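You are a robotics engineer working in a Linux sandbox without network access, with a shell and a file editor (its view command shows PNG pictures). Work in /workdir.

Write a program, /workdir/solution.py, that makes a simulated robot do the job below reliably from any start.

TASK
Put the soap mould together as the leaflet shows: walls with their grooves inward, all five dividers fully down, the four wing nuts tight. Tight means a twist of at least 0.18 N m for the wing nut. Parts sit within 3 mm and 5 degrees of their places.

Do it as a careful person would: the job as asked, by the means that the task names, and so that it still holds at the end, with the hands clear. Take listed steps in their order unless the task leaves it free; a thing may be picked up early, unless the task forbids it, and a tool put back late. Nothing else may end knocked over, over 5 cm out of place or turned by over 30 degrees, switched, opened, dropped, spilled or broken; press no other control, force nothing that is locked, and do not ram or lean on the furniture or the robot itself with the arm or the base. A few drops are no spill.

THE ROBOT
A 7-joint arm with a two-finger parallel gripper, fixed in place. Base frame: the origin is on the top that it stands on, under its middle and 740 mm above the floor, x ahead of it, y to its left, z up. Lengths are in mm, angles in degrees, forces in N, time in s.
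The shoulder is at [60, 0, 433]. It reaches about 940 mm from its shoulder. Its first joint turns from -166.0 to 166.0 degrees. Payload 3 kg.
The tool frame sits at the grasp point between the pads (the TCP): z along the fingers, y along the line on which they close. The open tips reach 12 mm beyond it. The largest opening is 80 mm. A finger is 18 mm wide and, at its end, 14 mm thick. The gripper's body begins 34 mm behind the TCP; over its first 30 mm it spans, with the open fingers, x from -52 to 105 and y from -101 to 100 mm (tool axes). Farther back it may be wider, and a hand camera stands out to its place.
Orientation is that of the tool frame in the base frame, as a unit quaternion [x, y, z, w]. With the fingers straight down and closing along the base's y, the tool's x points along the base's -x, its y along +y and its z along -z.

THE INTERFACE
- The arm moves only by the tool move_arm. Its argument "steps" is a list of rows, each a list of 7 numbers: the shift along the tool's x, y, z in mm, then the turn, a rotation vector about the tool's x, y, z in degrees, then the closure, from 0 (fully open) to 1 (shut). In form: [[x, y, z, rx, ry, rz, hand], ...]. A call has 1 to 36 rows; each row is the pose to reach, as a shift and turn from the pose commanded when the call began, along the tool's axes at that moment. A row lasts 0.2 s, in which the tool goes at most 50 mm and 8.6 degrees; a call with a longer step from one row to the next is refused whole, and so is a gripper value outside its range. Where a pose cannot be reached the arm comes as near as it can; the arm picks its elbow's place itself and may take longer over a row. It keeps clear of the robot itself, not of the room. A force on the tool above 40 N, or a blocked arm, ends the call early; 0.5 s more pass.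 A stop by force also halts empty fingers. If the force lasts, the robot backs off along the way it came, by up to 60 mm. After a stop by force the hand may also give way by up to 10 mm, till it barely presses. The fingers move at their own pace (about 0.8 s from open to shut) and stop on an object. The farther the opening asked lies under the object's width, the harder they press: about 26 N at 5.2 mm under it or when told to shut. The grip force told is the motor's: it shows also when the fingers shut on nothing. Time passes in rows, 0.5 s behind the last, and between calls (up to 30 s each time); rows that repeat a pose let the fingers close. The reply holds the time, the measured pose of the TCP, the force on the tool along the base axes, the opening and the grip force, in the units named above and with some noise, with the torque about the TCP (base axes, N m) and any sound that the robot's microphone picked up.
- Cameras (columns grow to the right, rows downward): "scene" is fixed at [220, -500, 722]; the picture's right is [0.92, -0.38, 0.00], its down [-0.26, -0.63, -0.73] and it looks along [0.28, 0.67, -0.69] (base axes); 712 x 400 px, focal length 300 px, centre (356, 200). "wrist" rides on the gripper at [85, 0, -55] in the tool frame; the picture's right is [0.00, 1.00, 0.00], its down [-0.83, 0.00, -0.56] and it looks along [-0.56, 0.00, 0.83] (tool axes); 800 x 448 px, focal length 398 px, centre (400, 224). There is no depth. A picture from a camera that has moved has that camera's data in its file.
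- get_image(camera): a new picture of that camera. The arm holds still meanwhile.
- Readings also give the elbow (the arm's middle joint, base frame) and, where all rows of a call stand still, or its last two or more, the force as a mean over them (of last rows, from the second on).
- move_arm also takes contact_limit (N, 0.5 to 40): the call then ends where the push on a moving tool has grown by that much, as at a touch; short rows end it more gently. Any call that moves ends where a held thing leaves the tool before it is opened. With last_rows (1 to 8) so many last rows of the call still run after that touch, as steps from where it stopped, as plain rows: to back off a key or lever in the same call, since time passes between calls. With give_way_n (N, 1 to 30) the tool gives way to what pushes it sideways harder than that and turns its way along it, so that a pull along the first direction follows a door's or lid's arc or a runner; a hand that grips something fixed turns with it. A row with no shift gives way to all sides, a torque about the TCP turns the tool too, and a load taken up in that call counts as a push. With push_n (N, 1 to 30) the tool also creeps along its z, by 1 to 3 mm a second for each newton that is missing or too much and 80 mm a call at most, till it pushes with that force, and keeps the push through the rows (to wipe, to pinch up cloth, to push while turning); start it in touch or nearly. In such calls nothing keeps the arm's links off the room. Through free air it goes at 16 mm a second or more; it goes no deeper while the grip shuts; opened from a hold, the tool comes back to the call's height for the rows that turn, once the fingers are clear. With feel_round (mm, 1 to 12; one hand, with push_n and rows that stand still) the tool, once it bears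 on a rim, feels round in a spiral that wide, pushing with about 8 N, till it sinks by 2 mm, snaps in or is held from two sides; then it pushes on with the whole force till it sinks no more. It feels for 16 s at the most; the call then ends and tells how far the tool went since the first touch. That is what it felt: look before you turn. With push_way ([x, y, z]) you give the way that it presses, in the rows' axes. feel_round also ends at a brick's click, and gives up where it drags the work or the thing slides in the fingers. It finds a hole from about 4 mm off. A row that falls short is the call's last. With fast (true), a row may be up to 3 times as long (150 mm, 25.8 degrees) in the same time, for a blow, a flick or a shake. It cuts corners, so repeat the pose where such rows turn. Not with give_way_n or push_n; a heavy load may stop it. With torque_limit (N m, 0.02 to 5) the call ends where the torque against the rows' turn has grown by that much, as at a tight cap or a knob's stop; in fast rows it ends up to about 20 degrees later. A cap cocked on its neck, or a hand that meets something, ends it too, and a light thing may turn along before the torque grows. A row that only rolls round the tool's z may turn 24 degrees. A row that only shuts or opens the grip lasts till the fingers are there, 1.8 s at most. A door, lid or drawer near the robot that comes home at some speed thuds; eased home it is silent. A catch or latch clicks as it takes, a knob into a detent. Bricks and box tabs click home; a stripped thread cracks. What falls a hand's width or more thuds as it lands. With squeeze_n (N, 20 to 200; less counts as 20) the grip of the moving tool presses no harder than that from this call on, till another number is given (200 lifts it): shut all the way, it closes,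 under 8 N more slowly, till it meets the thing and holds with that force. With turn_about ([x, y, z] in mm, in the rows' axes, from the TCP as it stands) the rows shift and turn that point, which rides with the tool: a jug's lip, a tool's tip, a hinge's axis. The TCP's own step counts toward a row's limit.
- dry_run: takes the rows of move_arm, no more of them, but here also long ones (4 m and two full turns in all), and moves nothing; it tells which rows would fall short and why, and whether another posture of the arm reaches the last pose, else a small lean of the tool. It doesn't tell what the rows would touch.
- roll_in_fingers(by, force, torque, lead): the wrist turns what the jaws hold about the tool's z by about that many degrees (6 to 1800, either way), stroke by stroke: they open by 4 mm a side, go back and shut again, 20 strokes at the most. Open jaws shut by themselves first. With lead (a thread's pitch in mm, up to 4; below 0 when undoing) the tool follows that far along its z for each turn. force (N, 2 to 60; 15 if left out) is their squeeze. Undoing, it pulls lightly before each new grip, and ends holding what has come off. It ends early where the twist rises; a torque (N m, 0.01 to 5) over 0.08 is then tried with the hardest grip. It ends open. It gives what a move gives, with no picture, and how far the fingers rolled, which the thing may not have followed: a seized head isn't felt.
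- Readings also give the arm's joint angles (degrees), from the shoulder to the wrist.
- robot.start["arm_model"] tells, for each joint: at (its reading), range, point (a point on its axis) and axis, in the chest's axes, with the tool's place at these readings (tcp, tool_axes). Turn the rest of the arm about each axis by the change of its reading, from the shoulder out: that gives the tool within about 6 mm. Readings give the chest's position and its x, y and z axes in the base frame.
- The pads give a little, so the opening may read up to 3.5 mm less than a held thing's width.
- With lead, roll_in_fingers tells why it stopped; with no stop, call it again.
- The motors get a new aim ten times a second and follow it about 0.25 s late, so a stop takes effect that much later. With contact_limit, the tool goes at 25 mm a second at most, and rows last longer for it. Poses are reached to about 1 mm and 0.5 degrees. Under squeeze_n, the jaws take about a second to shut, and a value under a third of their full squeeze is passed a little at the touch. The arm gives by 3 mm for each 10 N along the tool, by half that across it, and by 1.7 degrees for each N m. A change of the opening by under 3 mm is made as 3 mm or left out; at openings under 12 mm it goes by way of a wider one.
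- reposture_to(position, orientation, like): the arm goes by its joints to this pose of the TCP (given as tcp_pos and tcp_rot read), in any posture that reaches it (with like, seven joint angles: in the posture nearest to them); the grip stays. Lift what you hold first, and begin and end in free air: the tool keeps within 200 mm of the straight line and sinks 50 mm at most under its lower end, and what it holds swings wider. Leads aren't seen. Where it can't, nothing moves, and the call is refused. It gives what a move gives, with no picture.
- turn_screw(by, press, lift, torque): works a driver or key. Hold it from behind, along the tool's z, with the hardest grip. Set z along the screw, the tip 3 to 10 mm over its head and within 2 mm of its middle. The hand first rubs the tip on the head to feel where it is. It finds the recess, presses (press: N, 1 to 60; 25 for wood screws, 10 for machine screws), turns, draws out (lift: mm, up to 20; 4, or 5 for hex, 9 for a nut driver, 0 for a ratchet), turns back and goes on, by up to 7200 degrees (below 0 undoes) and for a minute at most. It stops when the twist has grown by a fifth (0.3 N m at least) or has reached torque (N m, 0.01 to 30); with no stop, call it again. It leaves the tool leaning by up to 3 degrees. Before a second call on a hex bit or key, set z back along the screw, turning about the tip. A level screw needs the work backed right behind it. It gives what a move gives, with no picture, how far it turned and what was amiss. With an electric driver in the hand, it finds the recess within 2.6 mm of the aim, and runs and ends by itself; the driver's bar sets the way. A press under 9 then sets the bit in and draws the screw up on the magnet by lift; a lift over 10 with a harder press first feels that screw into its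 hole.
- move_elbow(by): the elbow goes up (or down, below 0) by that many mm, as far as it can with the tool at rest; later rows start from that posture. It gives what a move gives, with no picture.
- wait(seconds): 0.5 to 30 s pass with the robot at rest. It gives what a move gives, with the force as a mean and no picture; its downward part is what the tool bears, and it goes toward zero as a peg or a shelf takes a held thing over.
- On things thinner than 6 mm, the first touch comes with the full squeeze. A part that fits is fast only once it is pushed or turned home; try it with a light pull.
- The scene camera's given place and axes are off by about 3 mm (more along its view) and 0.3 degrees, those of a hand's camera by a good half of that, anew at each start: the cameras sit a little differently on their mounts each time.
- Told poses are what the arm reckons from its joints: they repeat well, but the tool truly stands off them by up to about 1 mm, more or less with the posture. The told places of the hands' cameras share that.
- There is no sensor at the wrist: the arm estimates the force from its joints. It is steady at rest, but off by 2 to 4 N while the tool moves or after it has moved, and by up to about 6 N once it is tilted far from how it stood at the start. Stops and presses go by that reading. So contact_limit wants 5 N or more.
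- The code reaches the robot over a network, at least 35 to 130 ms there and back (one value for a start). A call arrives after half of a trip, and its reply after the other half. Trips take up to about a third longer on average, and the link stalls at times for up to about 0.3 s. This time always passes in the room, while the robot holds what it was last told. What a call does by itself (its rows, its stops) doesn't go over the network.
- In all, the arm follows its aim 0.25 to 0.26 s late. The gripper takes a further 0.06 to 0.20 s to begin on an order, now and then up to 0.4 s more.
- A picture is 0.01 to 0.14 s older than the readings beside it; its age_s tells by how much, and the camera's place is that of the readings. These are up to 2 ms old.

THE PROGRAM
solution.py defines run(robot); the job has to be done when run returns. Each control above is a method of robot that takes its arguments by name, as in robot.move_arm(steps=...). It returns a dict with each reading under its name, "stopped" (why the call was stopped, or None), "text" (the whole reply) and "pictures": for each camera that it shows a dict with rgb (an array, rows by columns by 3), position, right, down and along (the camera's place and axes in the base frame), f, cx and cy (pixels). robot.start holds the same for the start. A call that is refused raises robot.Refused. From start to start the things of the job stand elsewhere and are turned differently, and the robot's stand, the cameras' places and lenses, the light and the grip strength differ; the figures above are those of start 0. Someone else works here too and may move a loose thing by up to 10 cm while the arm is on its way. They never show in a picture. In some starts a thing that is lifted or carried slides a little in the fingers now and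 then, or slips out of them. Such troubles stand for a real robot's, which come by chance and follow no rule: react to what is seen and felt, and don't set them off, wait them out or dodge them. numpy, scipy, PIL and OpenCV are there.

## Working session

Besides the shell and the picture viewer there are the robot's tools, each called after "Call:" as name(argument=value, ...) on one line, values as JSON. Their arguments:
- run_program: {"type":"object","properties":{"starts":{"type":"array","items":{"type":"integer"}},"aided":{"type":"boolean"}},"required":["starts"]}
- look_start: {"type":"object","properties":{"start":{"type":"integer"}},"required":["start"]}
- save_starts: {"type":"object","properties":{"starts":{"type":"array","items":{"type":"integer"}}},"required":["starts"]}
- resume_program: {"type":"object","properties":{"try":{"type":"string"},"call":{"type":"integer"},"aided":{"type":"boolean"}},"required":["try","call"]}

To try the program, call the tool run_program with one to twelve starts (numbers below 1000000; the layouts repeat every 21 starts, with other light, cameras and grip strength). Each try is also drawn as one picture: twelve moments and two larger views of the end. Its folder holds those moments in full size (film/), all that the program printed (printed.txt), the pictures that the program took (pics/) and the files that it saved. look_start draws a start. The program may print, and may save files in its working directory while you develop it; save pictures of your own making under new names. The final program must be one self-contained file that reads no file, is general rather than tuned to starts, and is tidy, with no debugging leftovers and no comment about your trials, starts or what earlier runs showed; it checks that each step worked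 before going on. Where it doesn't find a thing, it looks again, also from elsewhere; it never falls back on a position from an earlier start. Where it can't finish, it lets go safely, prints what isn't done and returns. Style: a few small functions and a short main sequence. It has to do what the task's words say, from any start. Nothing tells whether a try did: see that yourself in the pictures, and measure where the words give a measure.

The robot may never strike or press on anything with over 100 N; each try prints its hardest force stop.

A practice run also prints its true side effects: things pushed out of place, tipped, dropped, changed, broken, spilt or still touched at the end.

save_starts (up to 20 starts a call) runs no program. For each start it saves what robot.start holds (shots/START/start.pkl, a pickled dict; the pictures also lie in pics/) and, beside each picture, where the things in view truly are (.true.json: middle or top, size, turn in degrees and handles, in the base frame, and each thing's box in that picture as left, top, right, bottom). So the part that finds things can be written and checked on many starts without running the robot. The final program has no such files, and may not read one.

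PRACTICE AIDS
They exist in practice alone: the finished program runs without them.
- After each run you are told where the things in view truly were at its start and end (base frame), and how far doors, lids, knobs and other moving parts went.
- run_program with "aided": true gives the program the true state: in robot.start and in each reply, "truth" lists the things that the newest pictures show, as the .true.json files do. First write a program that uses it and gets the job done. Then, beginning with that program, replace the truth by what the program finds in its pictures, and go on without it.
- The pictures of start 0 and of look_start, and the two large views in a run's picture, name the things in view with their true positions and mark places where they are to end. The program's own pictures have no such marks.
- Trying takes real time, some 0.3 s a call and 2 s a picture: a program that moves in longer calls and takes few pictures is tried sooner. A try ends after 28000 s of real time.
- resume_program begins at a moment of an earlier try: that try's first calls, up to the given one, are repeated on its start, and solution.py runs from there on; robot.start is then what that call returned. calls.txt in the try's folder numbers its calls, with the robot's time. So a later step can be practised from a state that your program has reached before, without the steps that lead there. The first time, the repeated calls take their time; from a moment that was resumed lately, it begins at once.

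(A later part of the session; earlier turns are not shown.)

Call:
run_program(starts=[21,22,24,25,26,27,28,29,30,31,33,35])

```text
start 21: the program ran to its end; ended at 1718 s after 844 calls; force stops 2, the hardest at 40 N; side effects: none; picture: runs/035_start21/film.png
truly, at the start (base frame, mm): long wall middle [874.0, -16.0, 29.0], turned 123.0 degrees; end wall middle [245.0, -137.0, 31.0], turned -180.0 degrees; long wall middle [770.0, -75.0, 31.0], turned -90.0 degrees; end wall middle [245.0, -185.0, 31.0], turned -180.0 degrees; long divider middle [718.0, -75.0, 39.0], turned -90.0 degrees; long divider middle [673.0, -75.0, 39.0], turned -90.0 degrees; cross divider middle [245.0, -89.0, 39.0], turned 180.0 degrees; cross divider middle [245.0, -44.0, 39.0], turned -180.0 degrees; cross divider middle [245.0, 1.0, 39.0], turned -180.0 degrees; wing nut middle [402.0, 22.0, 14.0], turned 172.0 degrees; wing nut middle [295.0, 109.0, 12.0], turned 159.0 degrees; wing nut middle [365.0, 58.0, 13.0], turned -124.0 degrees; wing nut middle [595.0, 63.0, 13.0], turned -171.0 degrees; leaflet middle [531.0, -426.0, 133.0], turned -175.0 degrees; mould base middle [500.0, -105.0, 48.0], turned -180.0 degrees; soap mould board middle [500.0, -50.0, 10.0], turned -180.0 degrees
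truly, at the end (base frame, mm): long wall middle [502.0, -32.0, 50.0], turned 180.0 degrees; end wall middle [600.0, -106.0, 51.0], turned 90.0 degrees; long wall middle [500.0, -176.0, 50.0], turned -1.0 degrees; end wall middle [402.0, -103.0, 51.0], turned -91.0 degrees; long divider middle [501.0, -83.0, 59.0], turned 179.0 degrees; long divider middle [501.0, -126.0, 59.0], turned 179.0 degrees; cross divider middle [501.0, -104.0, 59.0], turned -91.0 degrees; cross divider middle [549.0, -104.0, 59.0], turned -91.0 degrees; cross divider middle [453.0, -103.0, 59.0], turned -91.0 degrees; wing nut middle [613.0, -31.0, 81.0], turned -169.0 degrees; wing nut middle [389.0, -29.0, 81.0], turned -5.0 degrees; wing nut middle [388.0, -177.0, 81.0], turned 157.0 degrees; soap mould board middle [500.0, -50.0, 10.0], turned 180.0 degrees; mould base middle [500.0, -104.0, 48.0], turned 179.0 degrees; leaflet middle [531.0, -426.0, 133.0], turned -175.0 degrees
The mould is together.

start 22: the program ran to its end; ended at 525 s after 224 calls; force stops 0; side effects: none; picture: runs/035_start22/film.png
truly, at the start (base frame, mm): long wall middle [750.0, -429.0, 31.0], turned 36.0 degrees; end wall middle [324.0, -22.0, 31.0], turned 135.0 degrees; long wall middle [739.0, -350.0, 31.0], turned -135.0 degrees; end wall middle [290.0, -56.0, 31.0], turned 135.0 degrees; long divider middle [702.0, -313.0, 39.0], turned -135.0 degrees; long divider middle [670.0, -281.0, 39.0], turned -135.0 degrees; cross divider middle [358.0, 11.0, 39.0], turned 135.0 degrees; cross divider middle [390.0, 43.0, 39.0], turned 135.0 degrees; cross divider middle [421.0, 75.0, 39.0], turned 135.0 degrees; wing nut middle [787.0, -166.0, 14.0], turned -76.0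 degrees; wing nut middle [806.0, -223.0, 14.0], turned 138.0 degrees; wing nut middle [624.0, -46.0, 13.0], turned -74.0 degrees; leaflet middle [295.0, -365.0, 133.0], turned 124.0 degrees; mould base middle [527.0, -180.0, 48.0], turned 135.0 degrees; soap mould board middle [566.0, -141.0, 10.0], turned 135.0 degrees
truly, at the end (base frame, mm): long wall middle [750.0, -429.0, 31.0], turned 36.0 degrees; end wall middle [324.0, -22.0, 31.0], turned 135.0 degrees; long wall middle [739.0, -350.0, 31.0], turned -135.0 degrees; end wall middle [290.0, -56.0, 31.0], turned 135.0 degrees; long divider middle [702.0, -313.0, 39.0], turned -135.0 degrees; long divider middle [670.0, -281.0, 39.0], turned -135.0 degrees; cross divider middle [358.0, 11.0, 39.0], turned 135.0 degrees; cross divider middle [390.0, 43.0, 39.0], turned 135.0 degrees; cross divider middle [421.0, 75.0, 39.0], turned 135.0 degrees; wing nut middle [805.0, -223.0, 14.0], turned 138.0 degrees; soap mould board middle [566.0, -141.0, 10.0], turned 135.0 degrees; mould base middle [527.0, -180.0, 48.0], turned 135.0 degrees
Not done: no way to grip a wing nut.

start 24: the program ran to its end; ended at 1658 s after 875 calls; force stops 0; side effects: none; picture: runs/035_start24/film.png
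truly, at the start (base frame, mm): long wall middle [789.0, -449.0, 29.0], turned 83.0 degrees; end wall middle [289.0, -58.0, 31.0], turned 135.0 degrees; long wall middle [636.0, -442.0, 31.0], turned -135.0 degrees; end wall middle [255.0, -92.0, 31.0], turned 135.0 degrees; long divider middle [667.0, -348.0, 39.0], turned -135.0 degrees; long divider middle [635.0, -317.0, 39.0], turned -135.0 degrees; cross divider middle [322.0, -24.0, 39.0], turned 135.0 degrees; cross divider middle [354.0, 8.0, 39.0], turned 135.0 degrees; cross divider middle [386.0, 40.0, 39.0], turned 135.0 degrees; wing nut middle [702.0, -210.0, 14.0], turned 179.0 degrees; wing nut middle [718.0, -118.0, 6.0], turned 28.0 degrees; wing nut middle [504.0, -70.0, 13.0], turned -42.0 degrees; wing nut middle [769.0, -282.0, 13.0], turned -119.0 degrees; mould base middle [492.0, -215.0, 48.0], turned 135.0 degrees; soap mould board middle [530.0, -177.0, 10.0], turned 135.0 degrees; leaflet middle [277.0, -438.0, 133.0], turned 126.0 degrees
truly, at the end (base frame, mm): long wall middle [545.0, -165.0, 50.0], turned 135.0 degrees; end wall middle [565.0, -285.0, 51.0], turned 45.0 degrees; long wall middle [444.0, -267.0, 50.0], turned -45.0 degrees; end wall middle [425.0, -146.0, 51.0], turned -135.0 degrees; long divider middle [510.0, -201.0, 59.0], turned 135.0 degrees; long divider middle [479.0, -231.0, 59.0], turned 135.0 degrees; cross divider middle [495.0, -216.0, 59.0], turned 45.0 degrees; cross divider middle [528.0, -249.0, 59.0], turned 45.0 degrees; cross divider middle [461.0, -182.0, 59.0], turned 45.0 degrees; wing nut middle [362.0, -189.0, 81.0], turned -15.0 degrees; wing nut middle [626.0, -242.0, 81.0], turned -3.0 degrees; wing nut middle [467.0, -84.0, 81.0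], turned 3.0 degrees; wing nut middle [521.0, -347.0, 81.0], turned 166.0 degrees; soap mould board middle [531.0, -177.0, 10.0], turned 135.0 degrees; mould base middle [494.0, -216.0, 48.0], turned 135.0 degrees; leaflet middle [277.0, -438.0, 133.0], turned 126.0 degrees
The mould is together.

start 25: the program ran to its end; ended at 1888 s after 949 calls; force stops 0; side effects: none; picture: runs/035_start25/film.png
truly, at the start (base frame, mm): long wall middle [699.0, 568.0, 31.0], turned -23.0 degrees; end wall middle [341.0, 76.0, 31.0], turned -135.0 degrees; long wall middle [668.0, 491.0, 31.0], turned -45.0 degrees; end wall middle [375.0, 42.0, 31.0], turned -135.0 degrees; long divider middle [632.0, 455.0, 39.0], turned -45.0 degrees; long divider middle [600.0, 423.0, 39.0], turned -45.0 degrees; cross divider middle [307.0, 110.0, 39.0], turned -135.0 degrees; cross divider middle [275.0, 142.0, 39.0], turned -135.0 degrees; cross divider middle [243.0, 174.0, 39.0], turned -135.0 degrees; wing nut middle [518.0, 552.0, 14.0], turned 110.0 degrees; wing nut middle [424.0, 451.0, 14.0], turned -58.0 degrees; leaflet middle [671.0, 46.0, 133.0], turned -150.0 degrees; mould base middle [499.0, 279.0, 48.0], turned -135.0 degrees; soap mould board middle [460.0, 318.0, 10.0], turned -135.0 degrees
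truly, at the end (base frame, mm): long wall middle [449.0, 332.0, 50.0], turned -135.0 degrees; end wall middle [570.0, 351.0, 51.0], turned 134.0 degrees; long wall middle [550.0, 230.0, 50.0], turned 45.0 degrees; end wall middle [429.0, 212.0, 51.0], turned -45.0 degrees; long divider middle [485.0, 297.0, 59.0], turned -135.0 degrees; long divider middle [515.0, 266.0, 59.0], turned 45.0 degrees; cross divider middle [500.0, 282.0, 59.0], turned -46.0 degrees; cross divider middle [534.0, 315.0, 59.0], turned -45.0 degrees; cross divider middle [465.0, 248.0, 59.0], turned -46.0 degrees; wing nut middle [367.0, 255.0, 81.0], turned -122.0 degrees; wing nut middle [527.0, 412.0, 81.0], turned 61.0 degrees; wing nut middle [471.0, 149.0, 81.0], turned -139.0 degrees; wing nut middle [631.0, 307.0, 81.0], turned 47.0 degrees; soap mould board middle [460.0, 319.0, 10.0], turned -135.0 degrees; mould base middle [499.0, 281.0, 48.0], turned -135.0 degrees; leaflet middle [671.0, 46.0, 133.0], turned -150.0 degrees
The mould is together.

start 26: the program crashed; ended at 1488 s after 777 calls; force stops 0; side effects: none; picture: runs/035_start26/film.png
truly, at the start (base frame, mm): long wall middle [909.0, -79.0, 31.0], turned 71.0 degrees; end wall middle [295.0, -87.0, 31.0], turned 180.0 degrees; long wall middle [820.0, -25.0, 31.0], turned -90.0 degrees; end wall middle [295.0, -135.0, 31.0], turned 180.0 degrees; long divider middle [768.0, -25.0, 39.0], turned -90.0 degrees; long divider middle [723.0, -25.0, 39.0], turned -90.0 degrees; cross divider middle [295.0, -39.0, 39.0], turned 180.0 degrees; cross divider middle [295.0, 6.0, 39.0], turned -180.0 degrees; cross divider middle [295.0, 51.0, 39.0], turned -180.0 degrees; wing nut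 middle [714.0, 139.0, 14.0], turned 131.0 degrees; wing nut middle [652.0, 108.0, 14.0], turned 75.0 degrees; wing nut middle [555.0, 110.0, 13.0], turned 92.0 degrees; wing nut middle [419.0, 103.0, 13.0], turned -52.0 degrees; mould base middle [550.0, -55.0, 48.0], turned 180.0 degrees; soap mould board middle [550.0, 0.0, 10.0], turned -180.0 degrees; leaflet middle [590.0, -373.0, 133.0], turned 172.0 degrees
truly, at the end (base frame, mm): long wall middle [550.0, 19.0, 51.0], turned 180.0 degrees; end wall middle [649.0, -53.0, 51.0], turned 90.0 degrees; long wall middle [550.0, -125.0, 50.0], turned 0.0 degrees; end wall middle [451.0, -52.0, 51.0], turned -90.0 degrees; long divider middle [550.0, -31.0, 59.0], turned 179.0 degrees; long divider middle [550.0, -74.0, 59.0], turned 180.0 degrees; cross divider middle [550.0, -53.0, 59.0], turned -90.0 degrees; cross divider middle [598.0, -53.0, 59.0], turned -90.0 degrees; cross divider middle [502.0, -52.0, 59.0], turned -90.0 degrees; wing nut middle [662.0, 20.0, 81.0], turned 26.0 degrees; wing nut middle [438.0, 21.0, 86.0], turned 155.0 degrees; wing nut middle [661.0, -128.0, 81.0], turned 6.0 degrees; soap mould board middle [551.0, 0.0, 10.0], turned -180.0 degrees; mould base middle [550.0, -53.0, 48.0], turned 180.0 degrees; leaflet middle [590.0, -373.0, 133.0], turned 172.0 degrees
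Traceback (most recent call last):
  File "/workdir/mould.py", line 1496, in run
    persist(bench, fasten, stud)
    ~~~~~~~^^^^^^^^^^^^^^^^^^^^^
  File "/workdir/mould.py", line 1479, in persist
    return step(bench, *arguments)
  File "/workdir/mould.py", line 1440, in fasten
    tighten(bench, stud)
    ~~~~~~~^^^^^^^^^^^^^
  File "/workdir/mould.py", line 1428, in tighten
    arm.checked(spindle.spin(spindle.angle - 180, 22))
                ~~~~~~~~~~~~^^^^^^^^^^^^^^^^^^^^^^^^^
  File "/workdir/mould.py", line 1346, in spin
    stopped = self.arm.follow([rise @ self.pose(between) for between in angles], **options)
  File "/workdir/mould.py", line 530, in follow
    reply = self.robot.move_arm(steps=[[*map(float, row), self.closure] for row in rows], **options)
Refused: row 1 steps farther than a row can; nothing moved

start 27: the simulator could not run this start; take another

start 28: the program ran to its end; ended at 2156 s after 1033 calls; force stops 1, the hardest at 40 N; side effects: none; picture: runs/035_start28/film.png
truly, at the start (base frame, mm): long wall middle [875.0, 225.0, 31.0], turned -90.0 degrees; end wall middle [295.0, 163.0, 31.0], turned -180.0 degrees; long wall middle [820.0, 225.0, 31.0], turned -90.0 degrees; end wall middle [295.0, 115.0, 31.0], turned -180.0 degrees; long divider middle [768.0, 225.0, 39.0], turned -90.0 degrees; long divider middle [723.0, 225.0, 39.0], turned -90.0 degrees; cross divider middle [295.0, 211.0, 39.0], turned 180.0 degrees; cross divider middle [295.0, 256.0, 39.0], turned -180.0 degrees; cross divider middle [295.0, 301.0, 39.0], turned -180.0 degrees; wing nut middle [483.0, 388.0, 14.0], turned 18.0 degrees; wing nut middle [566.0, 339.0, 14.0], turned 104.0 degrees; wing nut middle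 [582.0, 407.0, 12.0], turned -115.0 degrees; wing nut middle [549.0, 398.0, 13.0], turned 80.0 degrees; mould base middle [550.0, 195.0, 48.0], turned 180.0 degrees; soap mould board middle [550.0, 250.0, 10.0], turned -180.0 degrees; leaflet middle [499.0, -92.0, 133.0], turned -178.0 degrees
truly, at the end (base frame, mm): long wall middle [552.0, 268.0, 50.0], turned -180.0 degrees; end wall middle [651.0, 196.0, 51.0], turned 90.0 degrees; long wall middle [552.0, 124.0, 50.0], turned 0.0 degrees; end wall middle [454.0, 196.0, 51.0], turned -90.0 degrees; long divider middle [553.0, 218.0, 59.0], turned 180.0 degrees; long divider middle [553.0, 175.0, 59.0], turned -180.0 degrees; cross divider middle [553.0, 197.0, 59.0], turned -90.0 degrees; cross divider middle [601.0, 197.0, 59.0], turned -90.0 degrees; cross divider middle [505.0, 196.0, 59.0], turned -90.0 degrees; wing nut middle [664.0, 122.0, 81.0], turned -160.0 degrees; wing nut middle [663.0, 270.0, 81.0], turned -144.0 degrees; wing nut middle [440.0, 122.0, 81.0], turned 35.0 degrees; wing nut middle [439.0, 270.0, 81.0], turned 51.0 degrees; soap mould board middle [551.0, 251.0, 10.0], turned 180.0 degrees; mould base middle [552.0, 196.0, 48.0], turned -180.0 degrees; leaflet middle [499.0, -92.0, 133.0], turned -178.0 degrees
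The mould is together.

start 29: the program ran to its end; ended at 607 s after 270 calls; force stops 0; side effects: none; picture: runs/035_start29/film.png
truly, at the start (base frame, mm): long wall middle [853.0, 245.0, 31.0], turned 104.0 degrees; end wall middle [245.0, 163.0, 31.0], turned 180.0 degrees; long wall middle [770.0, 225.0, 31.0], turned -90.0 degrees; end wall middle [245.0, 115.0, 31.0], turned 180.0 degrees; long divider middle [718.0, 225.0, 39.0], turned -90.0 degrees; long divider middle [673.0, 225.0, 39.0], turned -90.0 degrees; cross divider middle [245.0, 211.0, 39.0], turned 180.0 degrees; cross divider middle [245.0, 256.0, 39.0], turned -180.0 degrees; cross divider middle [245.0, 301.0, 39.0], turned -180.0 degrees; wing nut middle [397.0, 369.0, 14.0], turned -162.0 degrees; wing nut middle [600.0, 319.0, 14.0], turned 161.0 degrees; wing nut middle [386.0, 323.0, 13.0], turned 32.0 degrees; wing nut middle [517.0, 391.0, 13.0], turned -177.0 degrees; leaflet middle [507.0, -79.0, 133.0], turned 170.0 degrees; mould base middle [500.0, 195.0, 48.0], turned 180.0 degrees; soap mould board middle [500.0, 250.0, 10.0], turned -180.0 degrees
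truly, at the end (base frame, mm): long wall middle [853.0, 245.0, 31.0], turned 104.0 degrees; end wall middle [245.0, 163.0, 31.0], turned 180.0 degrees; long wall middle [770.0, 225.0, 31.0], turned -90.0 degrees; end wall middle [245.0, 115.0, 31.0], turned 180.0 degrees; long divider middle [718.0, 225.0, 39.0], turned -90.0 degrees; long divider middle [673.0, 225.0, 39.0], turned -90.0 degrees; cross divider middle [245.0, 211.0, 39.0], turned 180.0 degrees; cross divider middle [245.0, 256.0, 39.0], turned 180.0 degrees; cross divider middle [245.0, 301.0, 39.0], turned 180.0 degrees; wing nut middle [439.0, 384.0, 17.0], turned -1.0 degrees; wing nut middle [229.0, 384.0, 17.0], turned 4.0 degrees; wing nut middle [399.0, 302.0, 16.0], turned -56.0 degrees; wing nut middle [320.0, 385.0, 17.0], turned -10.0 degrees; soap mould board middle [500.0, 250.0, 10.0], turned 180.0 degrees; mould base middle [500.0, 195.0, 48.0], turned -180.0 degrees; leaflet middle [507.0, -79.0, 133.0], turned 170.0 degrees
Not done: no way to grip a wing nut.

start 30: the program crashed; ended at 439 s after 212 calls; force stops 0; side effects: mould nut2 on the floor; picture: runs/035_start30/film.png
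truly, at the start (base frame, mm): long wall middle [825.0, 318.0, 31.0], turned 98.0 degrees; end wall middle [245.0, 163.0, 31.0], turned 180.0 degrees; long wall middle [770.0, 225.0, 31.0], turned -90.0 degrees; end wall middle [245.0, 115.0, 31.0], turned 180.0 degrees; long divider middle [718.0, 225.0, 39.0], turned -90.0 degrees; long divider middle [673.0, 225.0, 39.0], turned -90.0 degrees; cross divider middle [245.0, 211.0, 39.0], turned 180.0 degrees; cross divider middle [245.0, 256.0, 39.0], turned -180.0 degrees; cross divider middle [245.0, 301.0, 39.0], turned -180.0 degrees; wing nut middle [484.0, 418.0, 7.0], turned 10.0 degrees; wing nut middle [360.0, 403.0, 14.0], turned 46.0 degrees; wing nut middle [619.0, 344.0, 13.0], turned 108.0 degrees; wing nut middle [471.0, 331.0, 13.0], turned -115.0 degrees; leaflet middle [440.0, -87.0, 133.0], turned -179.0 degrees; mould base middle [500.0, 195.0, 48.0], turned 180.0 degrees; soap mould board middle [500.0, 250.0, 10.0], turned -180.0 degrees
truly, at the end (base frame, mm): long wall middle [825.0, 318.0, 31.0], turned 98.0 degrees; long wall middle [770.0, 225.0, 31.0], turned -90.0 degrees; end wall middle [245.0, 115.0, 31.0], turned 180.0 degrees; long divider middle [718.0, 225.0, 39.0], turned -90.0 degrees; long divider middle [673.0, 225.0, 39.0], turned -90.0 degrees; wing nut middle [529.0, 384.0, 17.0], turned 0.0 degrees
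Traceback (most recent call last):
  File "/workdir/mould.py", line 1491, in run
    persist(bench, stand_nuts)
    ~~~~~~~^^^^^^^^^^^^^^^^^^^
  File "/workdir/mould.py", line 1478, in persist
    survey(bench)
    ~~~~~~^^^^^^^
  File "/workdir/mould.py", line 958, in survey
    views = overview(bench)
  File "/workdir/mould.py", line 921, in overview
    arm.travel(pose, 380 if away > 300 else 190)
    ~~~~~~~~~~^^^^^^^^^^^^^^^^^^^^^^^^^^^^^^^^^^
  File "/workdir/mould.py", line 565, in travel
    self.checked(self.follow(poses))
                 ~~~~~~~~~~~^^^^^^^
  File "/workdir/mould.py", line 530, in follow
    reply = self.robot.move_arm(steps=[[*map(float, row), self.closure] for row in rows], **options)
Refused: row 1 steps farther than a row can; nothing moved

start 31: the program crashed; ended at 975 s after 519 calls; force stops 0; side effects: none; picture: runs/035_start31/film.png
truly, at the start (base frame, mm): long wall middle [850.0, 244.0, 31.0], turned -84.0 degrees; end wall middle [245.0, 163.0, 31.0], turned 180.0 degrees; long wall middle [770.0, 225.0, 31.0], turned -90.0 degrees; end wall middle [245.0, 115.0, 31.0], turned 180.0 degrees; long divider middle [718.0, 225.0, 39.0], turned -90.0 degrees; long divider middle [673.0, 225.0, 39.0], turned -90.0 degrees; cross divider middle [245.0, 211.0, 39.0], turned 180.0 degrees; cross divider middle [245.0, 256.0, 39.0], turned -180.0 degrees; cross divider middle [245.0, 301.0, 39.0], turned -180.0 degrees; wing nut middle [463.0, 400.0, 14.0], turned 2.0 degrees; wing nut middle [485.0, 312.0, 14.0], turned 11.0 degrees; wing nut middle [627.0, 380.0, 13.0], turned -46.0 degrees; wing nut middle [563.0, 402.0, 13.0], turned -166.0 degrees; leaflet middle [479.0, -141.0, 133.0], turned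 173.0 degrees; mould base middle [500.0, 195.0, 48.0], turned 180.0 degrees; soap mould board middle [500.0, 250.0, 10.0], turned -180.0 degrees
truly, at the end (base frame, mm): long wall middle [501.0, 268.0, 51.0], turned -180.0 degrees; end wall middle [600.0, 196.0, 51.0], turned 90.0 degrees; long wall middle [502.0, 124.0, 51.0], turned 0.0 degrees; end wall middle [402.0, 196.0, 51.0], turned -90.0 degrees; long divider middle [501.0, 218.0, 59.0], turned -180.0 degrees; long divider middle [501.0, 175.0, 59.0], turned -180.0 degrees; cross divider middle [550.0, 196.0, 59.0], turned -90.0 degrees; cross divider middle [454.0, 196.0, 59.0], turned -90.0 degrees; wing nut middle [293.0, 385.0, 17.0], turned 3.0 degrees; wing nut middle [612.0, 270.0, 86.0], turned -4.0 degrees; wing nut middle [382.0, 385.0, 17.0], turned -3.0 degrees; soap mould board middle [500.0, 250.0, 10.0], turned -180.0 degrees; mould base middle [501.0, 196.0, 48.0], turned -180.0 degrees; leaflet middle [479.0, -141.0, 133.0], turned 173.0 degrees
Traceback (most recent call last):
  File "/workdir/mould.py", line 1496, in run
    persist(bench, fasten, stud)
    ~~~~~~~^^^^^^^^^^^^^^^^^^^^^
  File "/workdir/mould.py", line 1479, in persist
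    return step(bench, *arguments)
  File "/workdir/mould.py", line 1440, in fasten
    tighten(bench, stud)
    ~~~~~~~^^^^^^^^^^^^^
  File "/workdir/mould.py", line 1428, in tighten
    arm.checked(spindle.spin(spindle.angle - 180, 22))
                ~~~~~~~~~~~~^^^^^^^^^^^^^^^^^^^^^^^^^
  File "/workdir/mould.py", line 1346, in spin
    stopped = self.arm.follow([rise @ self.pose(between) for between in angles], **options)
  File "/workdir/mould.py", line 530, in follow
    reply = self.robot.move_arm(steps=[[*map(float, row), self.closure] for row in rows], **options)
Refused: row 1 steps farther than a row can; nothing moved

start 33: the program crashed; ended at 1653 s after 861 calls; force stops 0; side effects: none; picture: runs/035_start33/film.png
truly, at the start (base frame, mm): long wall middle [875.0, 175.0, 31.0], turned -90.0 degrees; end wall middle [295.0, 113.0, 31.0], turned 180.0 degrees; long wall middle [824.0, 197.0, 31.0], turned 90.0 degrees; end wall middle [295.0, 65.0, 31.0], turned 180.0 degrees; long divider middle [768.0, 175.0, 39.0], turned -90.0 degrees; long divider middle [723.0, 175.0, 39.0], turned -90.0 degrees; cross divider middle [295.0, 161.0, 39.0], turned 180.0 degrees; cross divider middle [295.0, 206.0, 39.0], turned -180.0 degrees; cross divider middle [295.0, 251.0, 39.0], turned -180.0 degrees; wing nut middle [776.0, 321.0, 14.0], turned -11.0 degrees; wing nut middle [419.0, 326.0, 14.0], turned 147.0 degrees; wing nut middle [510.0, 296.0, 13.0], turned 97.0 degrees; wing nut middle [623.0, 326.0, 13.0], turned -62.0 degrees; soap mould board middle [550.0, 200.0, 10.0], turned -180.0 degrees; mould base middle [550.0, 145.0, 48.0], turned 180.0 degrees; leaflet middle [487.0, -133.0, 133.0], turned -176.0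 degrees
truly, at the end (base frame, mm): long wall middle [552.0, 220.0, 51.0], turned 180.0 degrees; end wall middle [651.0, 149.0, 51.0], turned 90.0 degrees; long wall middle [552.0, 76.0, 50.0], turned 0.0 degrees; end wall middle [454.0, 149.0, 51.0], turned -90.0 degrees; long divider middle [552.0, 170.0, 59.0], turned -180.0 degrees; long divider middle [552.0, 127.0, 59.0], turned -180.0 degrees; cross divider middle [552.0, 148.0, 59.0], turned -90.0 degrees; cross divider middle [600.0, 148.0, 59.0], turned -90.0 degrees; cross divider middle [505.0, 148.0, 59.0], turned -90.0 degrees; wing nut middle [664.0, 73.0, 81.0], turned 35.0 degrees; wing nut middle [440.0, 221.0, 84.0], turned -175.0 degrees; wing nut middle [664.0, 221.0, 81.0], turned -146.0 degrees; soap mould board middle [551.0, 201.0, 10.0], turned -180.0 degrees; mould base middle [552.0, 147.0, 48.0], turned 180.0 degrees; leaflet middle [487.0, -133.0, 133.0], turned -176.0 degrees
Traceback (most recent call last):
  File "/workdir/mould.py", line 1496, in run
    persist(bench, fasten, stud)
    ~~~~~~~^^^^^^^^^^^^^^^^^^^^^
  File "/workdir/mould.py", line 1479, in persist
    return step(bench, *arguments)
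  File "/workdir/mould.py", line 1440, in fasten
    tighten(bench, stud)
    ~~~~~~~^^^^^^^^^^^^^
  File "/workdir/mould.py", line 1428, in tighten
    arm.checked(spindle.spin(spindle.angle - 180, 22))
                ~~~~~~~~~~~~^^^^^^^^^^^^^^^^^^^^^^^^^
  File "/workdir/mould.py", line 1346, in spin
    stopped = self.arm.follow([rise @ self.pose(between) for between in angles], **options)
  File "/workdir/mould.py", line 530, in follow
    reply = self.robot.move_arm(steps=[[*map(float, row), self.closure] for row in rows], **options)
Refused: row 1 steps farther than a row can; nothing moved

start 35: the program crashed; ended at 1492 s after 770 calls; force stops 0; side effects: none; picture: runs/035_start35/film.png
truly, at the start (base frame, mm): long wall middle [903.0, 160.0, 31.0], turned 93.0 degrees; end wall middle [295.0, 113.0, 31.0], turned 180.0 degrees; long wall middle [839.0, 236.0, 31.0], turned 91.0 degrees; end wall middle [295.0, 65.0, 31.0], turned 180.0 degrees; long divider middle [768.0, 175.0, 39.0], turned -90.0 degrees; long divider middle [723.0, 175.0, 39.0], turned -90.0 degrees; cross divider middle [295.0, 161.0, 39.0], turned 180.0 degrees; cross divider middle [295.0, 206.0, 39.0], turned 180.0 degrees; cross divider middle [295.0, 251.0, 39.0], turned 180.0 degrees; wing nut middle [390.0, 332.0, 14.0], turned 100.0 degrees; wing nut middle [499.0, 269.0, 14.0], turned -17.0 degrees; wing nut middle [450.0, 357.0, 12.0], turned -136.0 degrees; wing nut middle [700.0, 323.0, 13.0], turned 0.0 degrees
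truly, at the end (base frame, mm): long wall middle [551.0, 217.0, 51.0], turned -180.0 degrees; end wall middle [650.0, 145.0, 51.0], turned 90.0 degrees; long wall middle [551.0, 73.0, 51.0], turned 0.0 degrees; end wall middle [452.0, 146.0, 51.0], turned -90.0 degrees; long divider middle [551.0, 167.0, 59.0], turned 180.0 degrees; long divider middle [551.0, 124.0, 59.0], turned 180.0 degrees; cross divider middle [552.0, 146.0, 59.0], turned -90.0 degrees; cross divider middle [599.0, 145.0, 59.0], turned -90.0 degrees; cross divider middle [503.0, 145.0, 59.0], turned -90.0 degrees; wing nut middle [400.0, 334.0, 17.0], turned 7.0 degrees; wing nut middle [341.0, 301.0, 17.0], turned 0.0 degrees; wing nut middle [251.0, 331.0, 17.0], turned 1.0 degrees; wing nut middle [662.0, 219.0, 86.0], turned -9.0 degrees; soap mould board middle [550.0, 200.0, 10.0], turned -180.0 degrees; mould base middle [550.0, 145.0, 48.0], turned 180.0 degrees; leaflet middle [490.0, -114.0, 133.0], turned -174.0 degrees
Traceback (most recent call last):
  File "/workdir/mould.py", line 1496, in run
    persist(bench, fasten, stud)
    ~~~~~~~^^^^^^^^^^^^^^^^^^^^^
  File "/workdir/mould.py", line 1479, in persist
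    return step(bench, *arguments)
  File "/workdir/mould.py", line 1440, in fasten
    tighten(bench, stud)
    ~~~~~~~^^^^^^^^^^^^^
  File "/workdir/mould.py", line 1428, in tighten
    arm.checked(spindle.spin(spindle.angle - 180, 22))
                ~~~~~~~~~~~~^^^^^^^^^^^^^^^^^^^^^^^^^
  File "/workdir/mould.py", line 1346, in spin
    stopped = self.arm.follow([rise @ self.pose(between) for between in angles], **options)
  File "/workdir/mould.py", line 530, in follow
    reply = self.robot.move_arm(steps=[[*map(float, row), self.closure] for row in rows], **options)
Refused: row 1 steps farther than a row can; nothing moved
```

```bash
cd /workdir; for s in 21 22 24 25 26 28 29 30 31 33 35; do echo "== $s $(stat -c %y runs/035_start$s/log.txt | cut -c12-19) grip $(grep -m1 '^pinched' runs/035_start$s/log.txt)"; grep -n 'TROUBLE\|STILL' runs/035_start$s/log.txt | sed 's/  */ /g' | cut -c1-200; done
```

```text
== 21 23:32:22 grip pinched 13.90 31.10
131:TROUBLE fasten a wing nut is not where it was 966.40 [354.7 80. 68.2] 42.20
== 22 23:10:53 grip pinched 13.90 40.40
33:TROUBLE stand_nuts no way to grip a wing nut 268.00 [ 828.1 -188.8 143.7] 46.10
45:TROUBLE stand_nuts no way to grip a wing nut 352.40 [ 769.6 -202.2 143.3] 79.90
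57:TROUBLE stand_nuts no way to grip a wing nut 434.90 [ 805.2 -265.8 143.3] 79.90
69:TROUBLE stand_nuts no way to grip a wing nut 520.20 [ 769.3 -202.2 142.8] 79.90
== 24 23:32:39 grip pinched 8.60 28.70
176:TROUBLE fasten a wing nut does not go on its stud 1231.80 [ 522.1 -348.5 102.1] 30.60
177:STILL HELD
== 25 23:38:34 grip pinched 30.60 30.30
37:TROUBLE stand_nuts the fingers missed a wing nut 307.90 [420.5 448. 53.9] 0.00
38:TROUBLE stand_nuts the arm fell short of a pose 329.80 [500.8 374.2 423.9] 79.80
54:TROUBLE stand_nuts the fingers missed a wing nut 433.40 [420.7 448.9 45.1] 0.00
139:TROUBLE place the long divider does not go in 912.10 [512.8 264.3 97. ] 3.00
140:STILL HELD
== 26 23:28:27 grip pinched 30.30 31.50
77:TROUBLE place the long wall does not go in 541.50 [556.8 17.2 125.3] 18.00
78:STILL HELD
== 28 23:40:25 grip pinched 13.70 37.60
29:TROUBLE stand_nuts the fingers missed a wing nut 200.80 [416. 383.5 27.7] 0.00
53:TROUBLE stand_nuts the arm was stopped: stopped in row 12: the held thing left the tool; the commanded pose is now the measured one 405.40 [708.7 387.6 144.9] 0.00
223:TROUBLE fasten a wing nut is not where it was 1902.80 [250.7 384. 69.1] 42.50
== 29 23:10:52 grip pinched 30.40 41.90
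32:TROUBLE stand_nuts the arm was stopped: stopped in row 9: the held thing left the tool; the commanded pose is now the measured one 239.60 [426.3 337.1 150.6] 0.00
57:TROUBLE stand_nuts no way to grip a wing nut 439.30 [377.6 268. 142.9] 45.90
69:TROUBLE stand_nuts no way to grip a wing nut 520.10 [439.7 300.7 142.7] 79.90
81:TROUBLE stand_nuts no way to grip a wing nut 603.70 [377.6 268.2 143.1] 79.90
== 30 23:07:31 grip pinched 8.40 42.30
44:TROUBLE stand_nuts the arm was stopped: stopped in row 17: the held thing left the tool; the commanded pose is now the measured one 330.20 [330.8 393.6 143.8] 0.00
56:TROUBLE stand_nuts a wing nut is not where it was 428.30 [483. 677.2 134.7] 79.60
== 31 23:14:45 grip pinched 30.40 38.60
120:TROUBLE fasten a wing nut is not where it was 791.00 [473.1 385.6 67.9] 44.10
== 33 23:31:49 grip pinched 30.40 29.20
44:TROUBLE stand_nuts the arm was stopped: stopped in row 5: the held thing left the tool; the commanded pose is now the measured one 327.00 [344.1 339. 152.4] 0.00
118:TROUBLE place the arm was stopped: stopped in row 8: the held thing left the tool; the commanded pose is now the measured one 771.90 [768.2 175.6 154.4] 0.00
== 35 23:24:45 grip pinched 14.20 26.10
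36:TROUBLE stand_nuts the arm was stopped: stopped in row 3: the held thing left the tool; the commanded pose is now the measured one 274.20 [394.3 334.2 33.3] 0.00
78:TROUBLE stand_nuts the arm was stopped: stopped in row 12: the held thing left the tool; the commanded pose is now the measured one 595.20 [468.8 338.7 160. ] 0.00
110:TROUBLE stand_nuts a wing nut is not where it was 846.50 [107.4 227.9 138.5] 46.40
164:TROUBLE place the arm was stopped: stopped in row 7: the held thing left the tool; the commanded pose is now the measured one 1154.30 [722. 175.5 133.2] 0.00
```

```bash
cd /workdir; ls; wc -l src/*.py; cat dev.py; cat solution.py
```

```text
__pycache__
cal11.pkl
dev.py
geo
geo.pkl
good_034.py
lib0.py
m11.pkl
m19.pkl
mont.py
mould.py
nut117.pkl
nut99.pkl
nuts11.pkl
o1.txt
o2.txt
pics
plot.py
rect.py
runs
shots
show.py
solution.py
src
start0
summ.py
summ2.py
t1.py
t10.py
t11.py
t12.py
t13.py
t14.py
t15.py
t16.py
t17.py
t18.py
t19.py
t2.py
t20.py
t21.py
t22.py
t23.py
t24.py
t25.py
t26.py
t27.py
t28.py
t3.py
t4.py
t5.py
t6.py
t7.py
t8.py
t9.py
watch.sh
watch.txt
  254 src/a_geometry.py
  171 src/b_vision.py
  185 src/c_arm.py
  117 src/d_find.py
  144 src/e_bench.py
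   95 src/ee_survey.py
  153 src/f_parts.py
  323 src/g_nuts.py
   58 src/h_main.py
 1500 total
import pickle,sys,time,json,glob,os,importlib
import numpy as np,cv2
np.set_printoptions(precision=2,suppress=True,linewidth=170)
src=''.join(open(f).read() for f in sorted(glob.glob('/workdir/src/*.py')))
if not os.path.exists('/workdir/mould.py') or open('/workdir/mould.py').read()!=src: open('/workdir/mould.py','w').write(src)
sys.path.insert(0,'/workdir')
import mould as M
from mould import *
def overlay(view,things,sc=2,crop=None,others=()):
    im=cv2.resize(view.rgb.astype(np.uint8)[...,::-1],None,fx=sc,fy=sc,interpolation=cv2.INTER_CUBIC)
    allpx=[]
    for t in things:
        pts,px,nm=view.edges(t,[o for o in list(things)+list(others) if o is not t])
        allpx.append(px)
        for p in px: cv2.circle(im,tuple(((p+.5)*sc*8-4).round().astype(int)),6,(0,255,0),-1,cv2.LINE_AA,3)
    if crop:
        c=(np.vstack(allpx).mean(0)*sc).astype(int) if len(np.vstack(allpx)) else np.array([400,224])*sc
        im=cv2.getRectSubPix(im,(crop,crop),(float(c[0]),float(c[1])))
    return im
def sheet(ims,cols,name='/workdir/pics/a.png'):
    h=max(i.shape[0] for i in ims); w=max(i.shape[1] for i in ims)
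    out=np.zeros((h*((len(ims)+cols-1)//cols),w*cols,3),np.uint8)
    for k,i in enumerate(ims): out[(k//cols)*h:(k//cols)*h+i.shape[0],(k%cols)*w:(k%cols)*w+i.shape[1]]=i
    cv2.imwrite(name,out)
MOUNT0=shift(85,0,-55.3)@turn(y=-34.2)@turn(z=90)
def mkview(r,mount=MOUNT0):
    p=r['pictures']['wrist']; tool=camera_pose(p)@inv(MOUNT0); tool[:3,3]=r['tcp_pos']
    return View(p,tool,mount,r['opening'])
def bundle(views,things,slacks,reaches=(8,6,4,3,2,2,1.5,1.5),vs=(0.3,0.3,0.3,.03,.03,.03),ms=(3,3,3,.3,.3,.3),others=()):
    n=6*(1+len(things)+len(views))
    sig=np.r_[ms,np.ravel(slacks),np.tile(vs,len(views))]+1e-4; total=np.zeros(n)
    for reach in reaches:
        A=np.diag(1/sig**2); b=-total/sig**2; res=[]
        for i,v in enumerate(views):
            for j,t in enumerate(things):
                pts,nm,off,w=observe(v,t,[o for o in list(things)+list(others) if o is not t],reach)
                if not len(pts): continue
                J=np.zeros((len(pts),n))
                J[:,:6]=-slopes(v,v.camera,carry(inv(v.camera)@t.pose,pts),nm)
                J[:,6+6*j:12+6*j]=slopes(v,t.pose,pts,nm)
                k=6*(1+len(things)+i)
                J[:,k:k+6]=-slopes(v,v.tool,carry(inv(v.tool)@t.pose,pts),nm)
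                A+=J.T@(J*w[:,None]); b+=J.T@(w*off); res.append((w*off**2).sum()/w.sum() if w.sum()>0 else 0)
        d=np.linalg.solve(A,b); total+=d
        m=views[0].mount@twist(d[:6])
        for j,t in enumerate(things): t.pose=t.pose@twist(d[6+6*j:12+6*j])
        for i,v in enumerate(views):
            k=6*(1+len(things)+i); v.mount=m; v.tool=v.tool@twist(d[k:k+6])
    return total.reshape(-1,6),np.sqrt(np.diag(inv(A))).reshape(-1,6),np.sqrt(np.mean(res))
def truth_frame(s):
    T=[t for c in ('scene','wrist') for t in json.load(open(f'/workdir/shots/{s}/pics/000_{c}.true.json'))['things']]
    return frame_from(T),T
def frame_from(ts):
    ts=list({(t['name'],tuple(t['centre'])):t for t in ts}.values())
    ld=[t for t in ts if t['name']=='long divider']; cd=[t for t in ts if t['name']=='cross divider']
    yaw=(ld[0]['yaw']+90) if ld else (cd[0]['yaw']+180)
    R=turn(z=yaw)[:2,:2]
    b=[t for t in ts if t['name']=='mould base']
    if b: o=np.array(b[0]['centre'][:2])
    elif len(ld)==2: o=np.mean([t['centre'][:2] for t in ld],0)-R@[195.5,30]
    else: o=np.mean([t['centre'][:2] for t in cd],0)-R@[-255,61]
    return shift(*o,28)@turn(z=yaw)
def pack(v): return dict(jpg=cv2.imencode('.png',v.rgb.astype(np.uint8),[cv2.IMWRITE_PNG_COMPRESSION,1])[1],f=v.focal,cx=v.centre[0]+.5,cy=v.centre[1]+.5,tool=v.tool,mount=v.mount,opening=v.opening)
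def unpack(d): return View({**d,'rgb':cv2.imdecode(d['jpg'],1)} if 'jpg' in d else d,d['tool'],d['mount'],d['opening'])
def saved(s):
    D=pickle.load(open(f'/workdir/runs/0{13 if s<11 else 14}_start{s}/survey.pkl','rb'))
    return [unpack(v) for v in D['views']],unpack(D['scene']),shift(z=2)@D['B'],D['truth']
SH={'long wall':LONG_WALL,'end wall':END_WALL,'long divider':LONG_DIVIDER,'cross divider':CROSS_DIVIDER}
def true_things(T):
    return [Thing(SH[t['name']],shift(*t['centre'])@turn(z=t['yaw'])@shift(*-SH[t['name']].middle)) for t in T if t['name'] in SH]
NLOG=[0]
def log(*a,view=None,things=()):
    open('log.txt','a').write(('[%d] '%(NLOG[0]+1) if view is not None else '')+' '.join(('%.2f'%x if isinstance(x,float) else str(x)[:(16 if 'force on the tool changed' in str(x) else 300)]) for x in a)+'\n')
    if view is not None:
        NLOG[0]+=1
        pickle.dump((pack(view),[([k for k,v in vars(M).items() if v is t.shape][0],t.pose) for t in things]),open('v%03d_%s.pkl'%(NLOG[0],a[0]),'wb'))
M.log=log
def load(path):
    d,ts=pickle.load(open(path,'rb')); return unpack(d),[Thing(getattr(M,n),p) for n,p in ts]
def aided_bench(robot,s):
    a=Arm(robot); V,S,B,T=saved(s%21); b=Bench(a); b.base=Thing(BASE,B); b.loose=true_things([t for t in T if t.get('tilt',0)<30])
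    b.leaflet=[Thing(LEAFLET,B@shift(0,-148,-28)@turn(x=29.5))]
    a.line(lifted(a.pose,400)); views=[]
    for x,y,yw,lean in ((150,60,0,20),(60,60,180,15),(20,60,90,0),(-60,60,-60,10)):
        a.travel(a.facing(carry(B,(x,y,0)),290,heading(B)+yw,lean)); views.append(a.look())
    a.mount=calibrate(views,[b.base],[(5,5,.3,.05,.05,2)]); print('mount',as_row(inv(a.told_mount)@a.mount))
    return b,T
class Resumed:
    def __init__(s,robot,n):
        s.r=robot; st=pickle.load(open(f'/workdir/shots/{n%21}/start.pkl','rb'))
        s.start={**robot.start,**{k:st[k] for k in ('arm_model','chest position','chest axes')},'pictures':robot.get_image(camera='wrist')['pictures']}
    def __getattr__(s,n): return getattr(s.r,n)
import sys; sys.path.insert(0,'/workdir')
from dev import *
```

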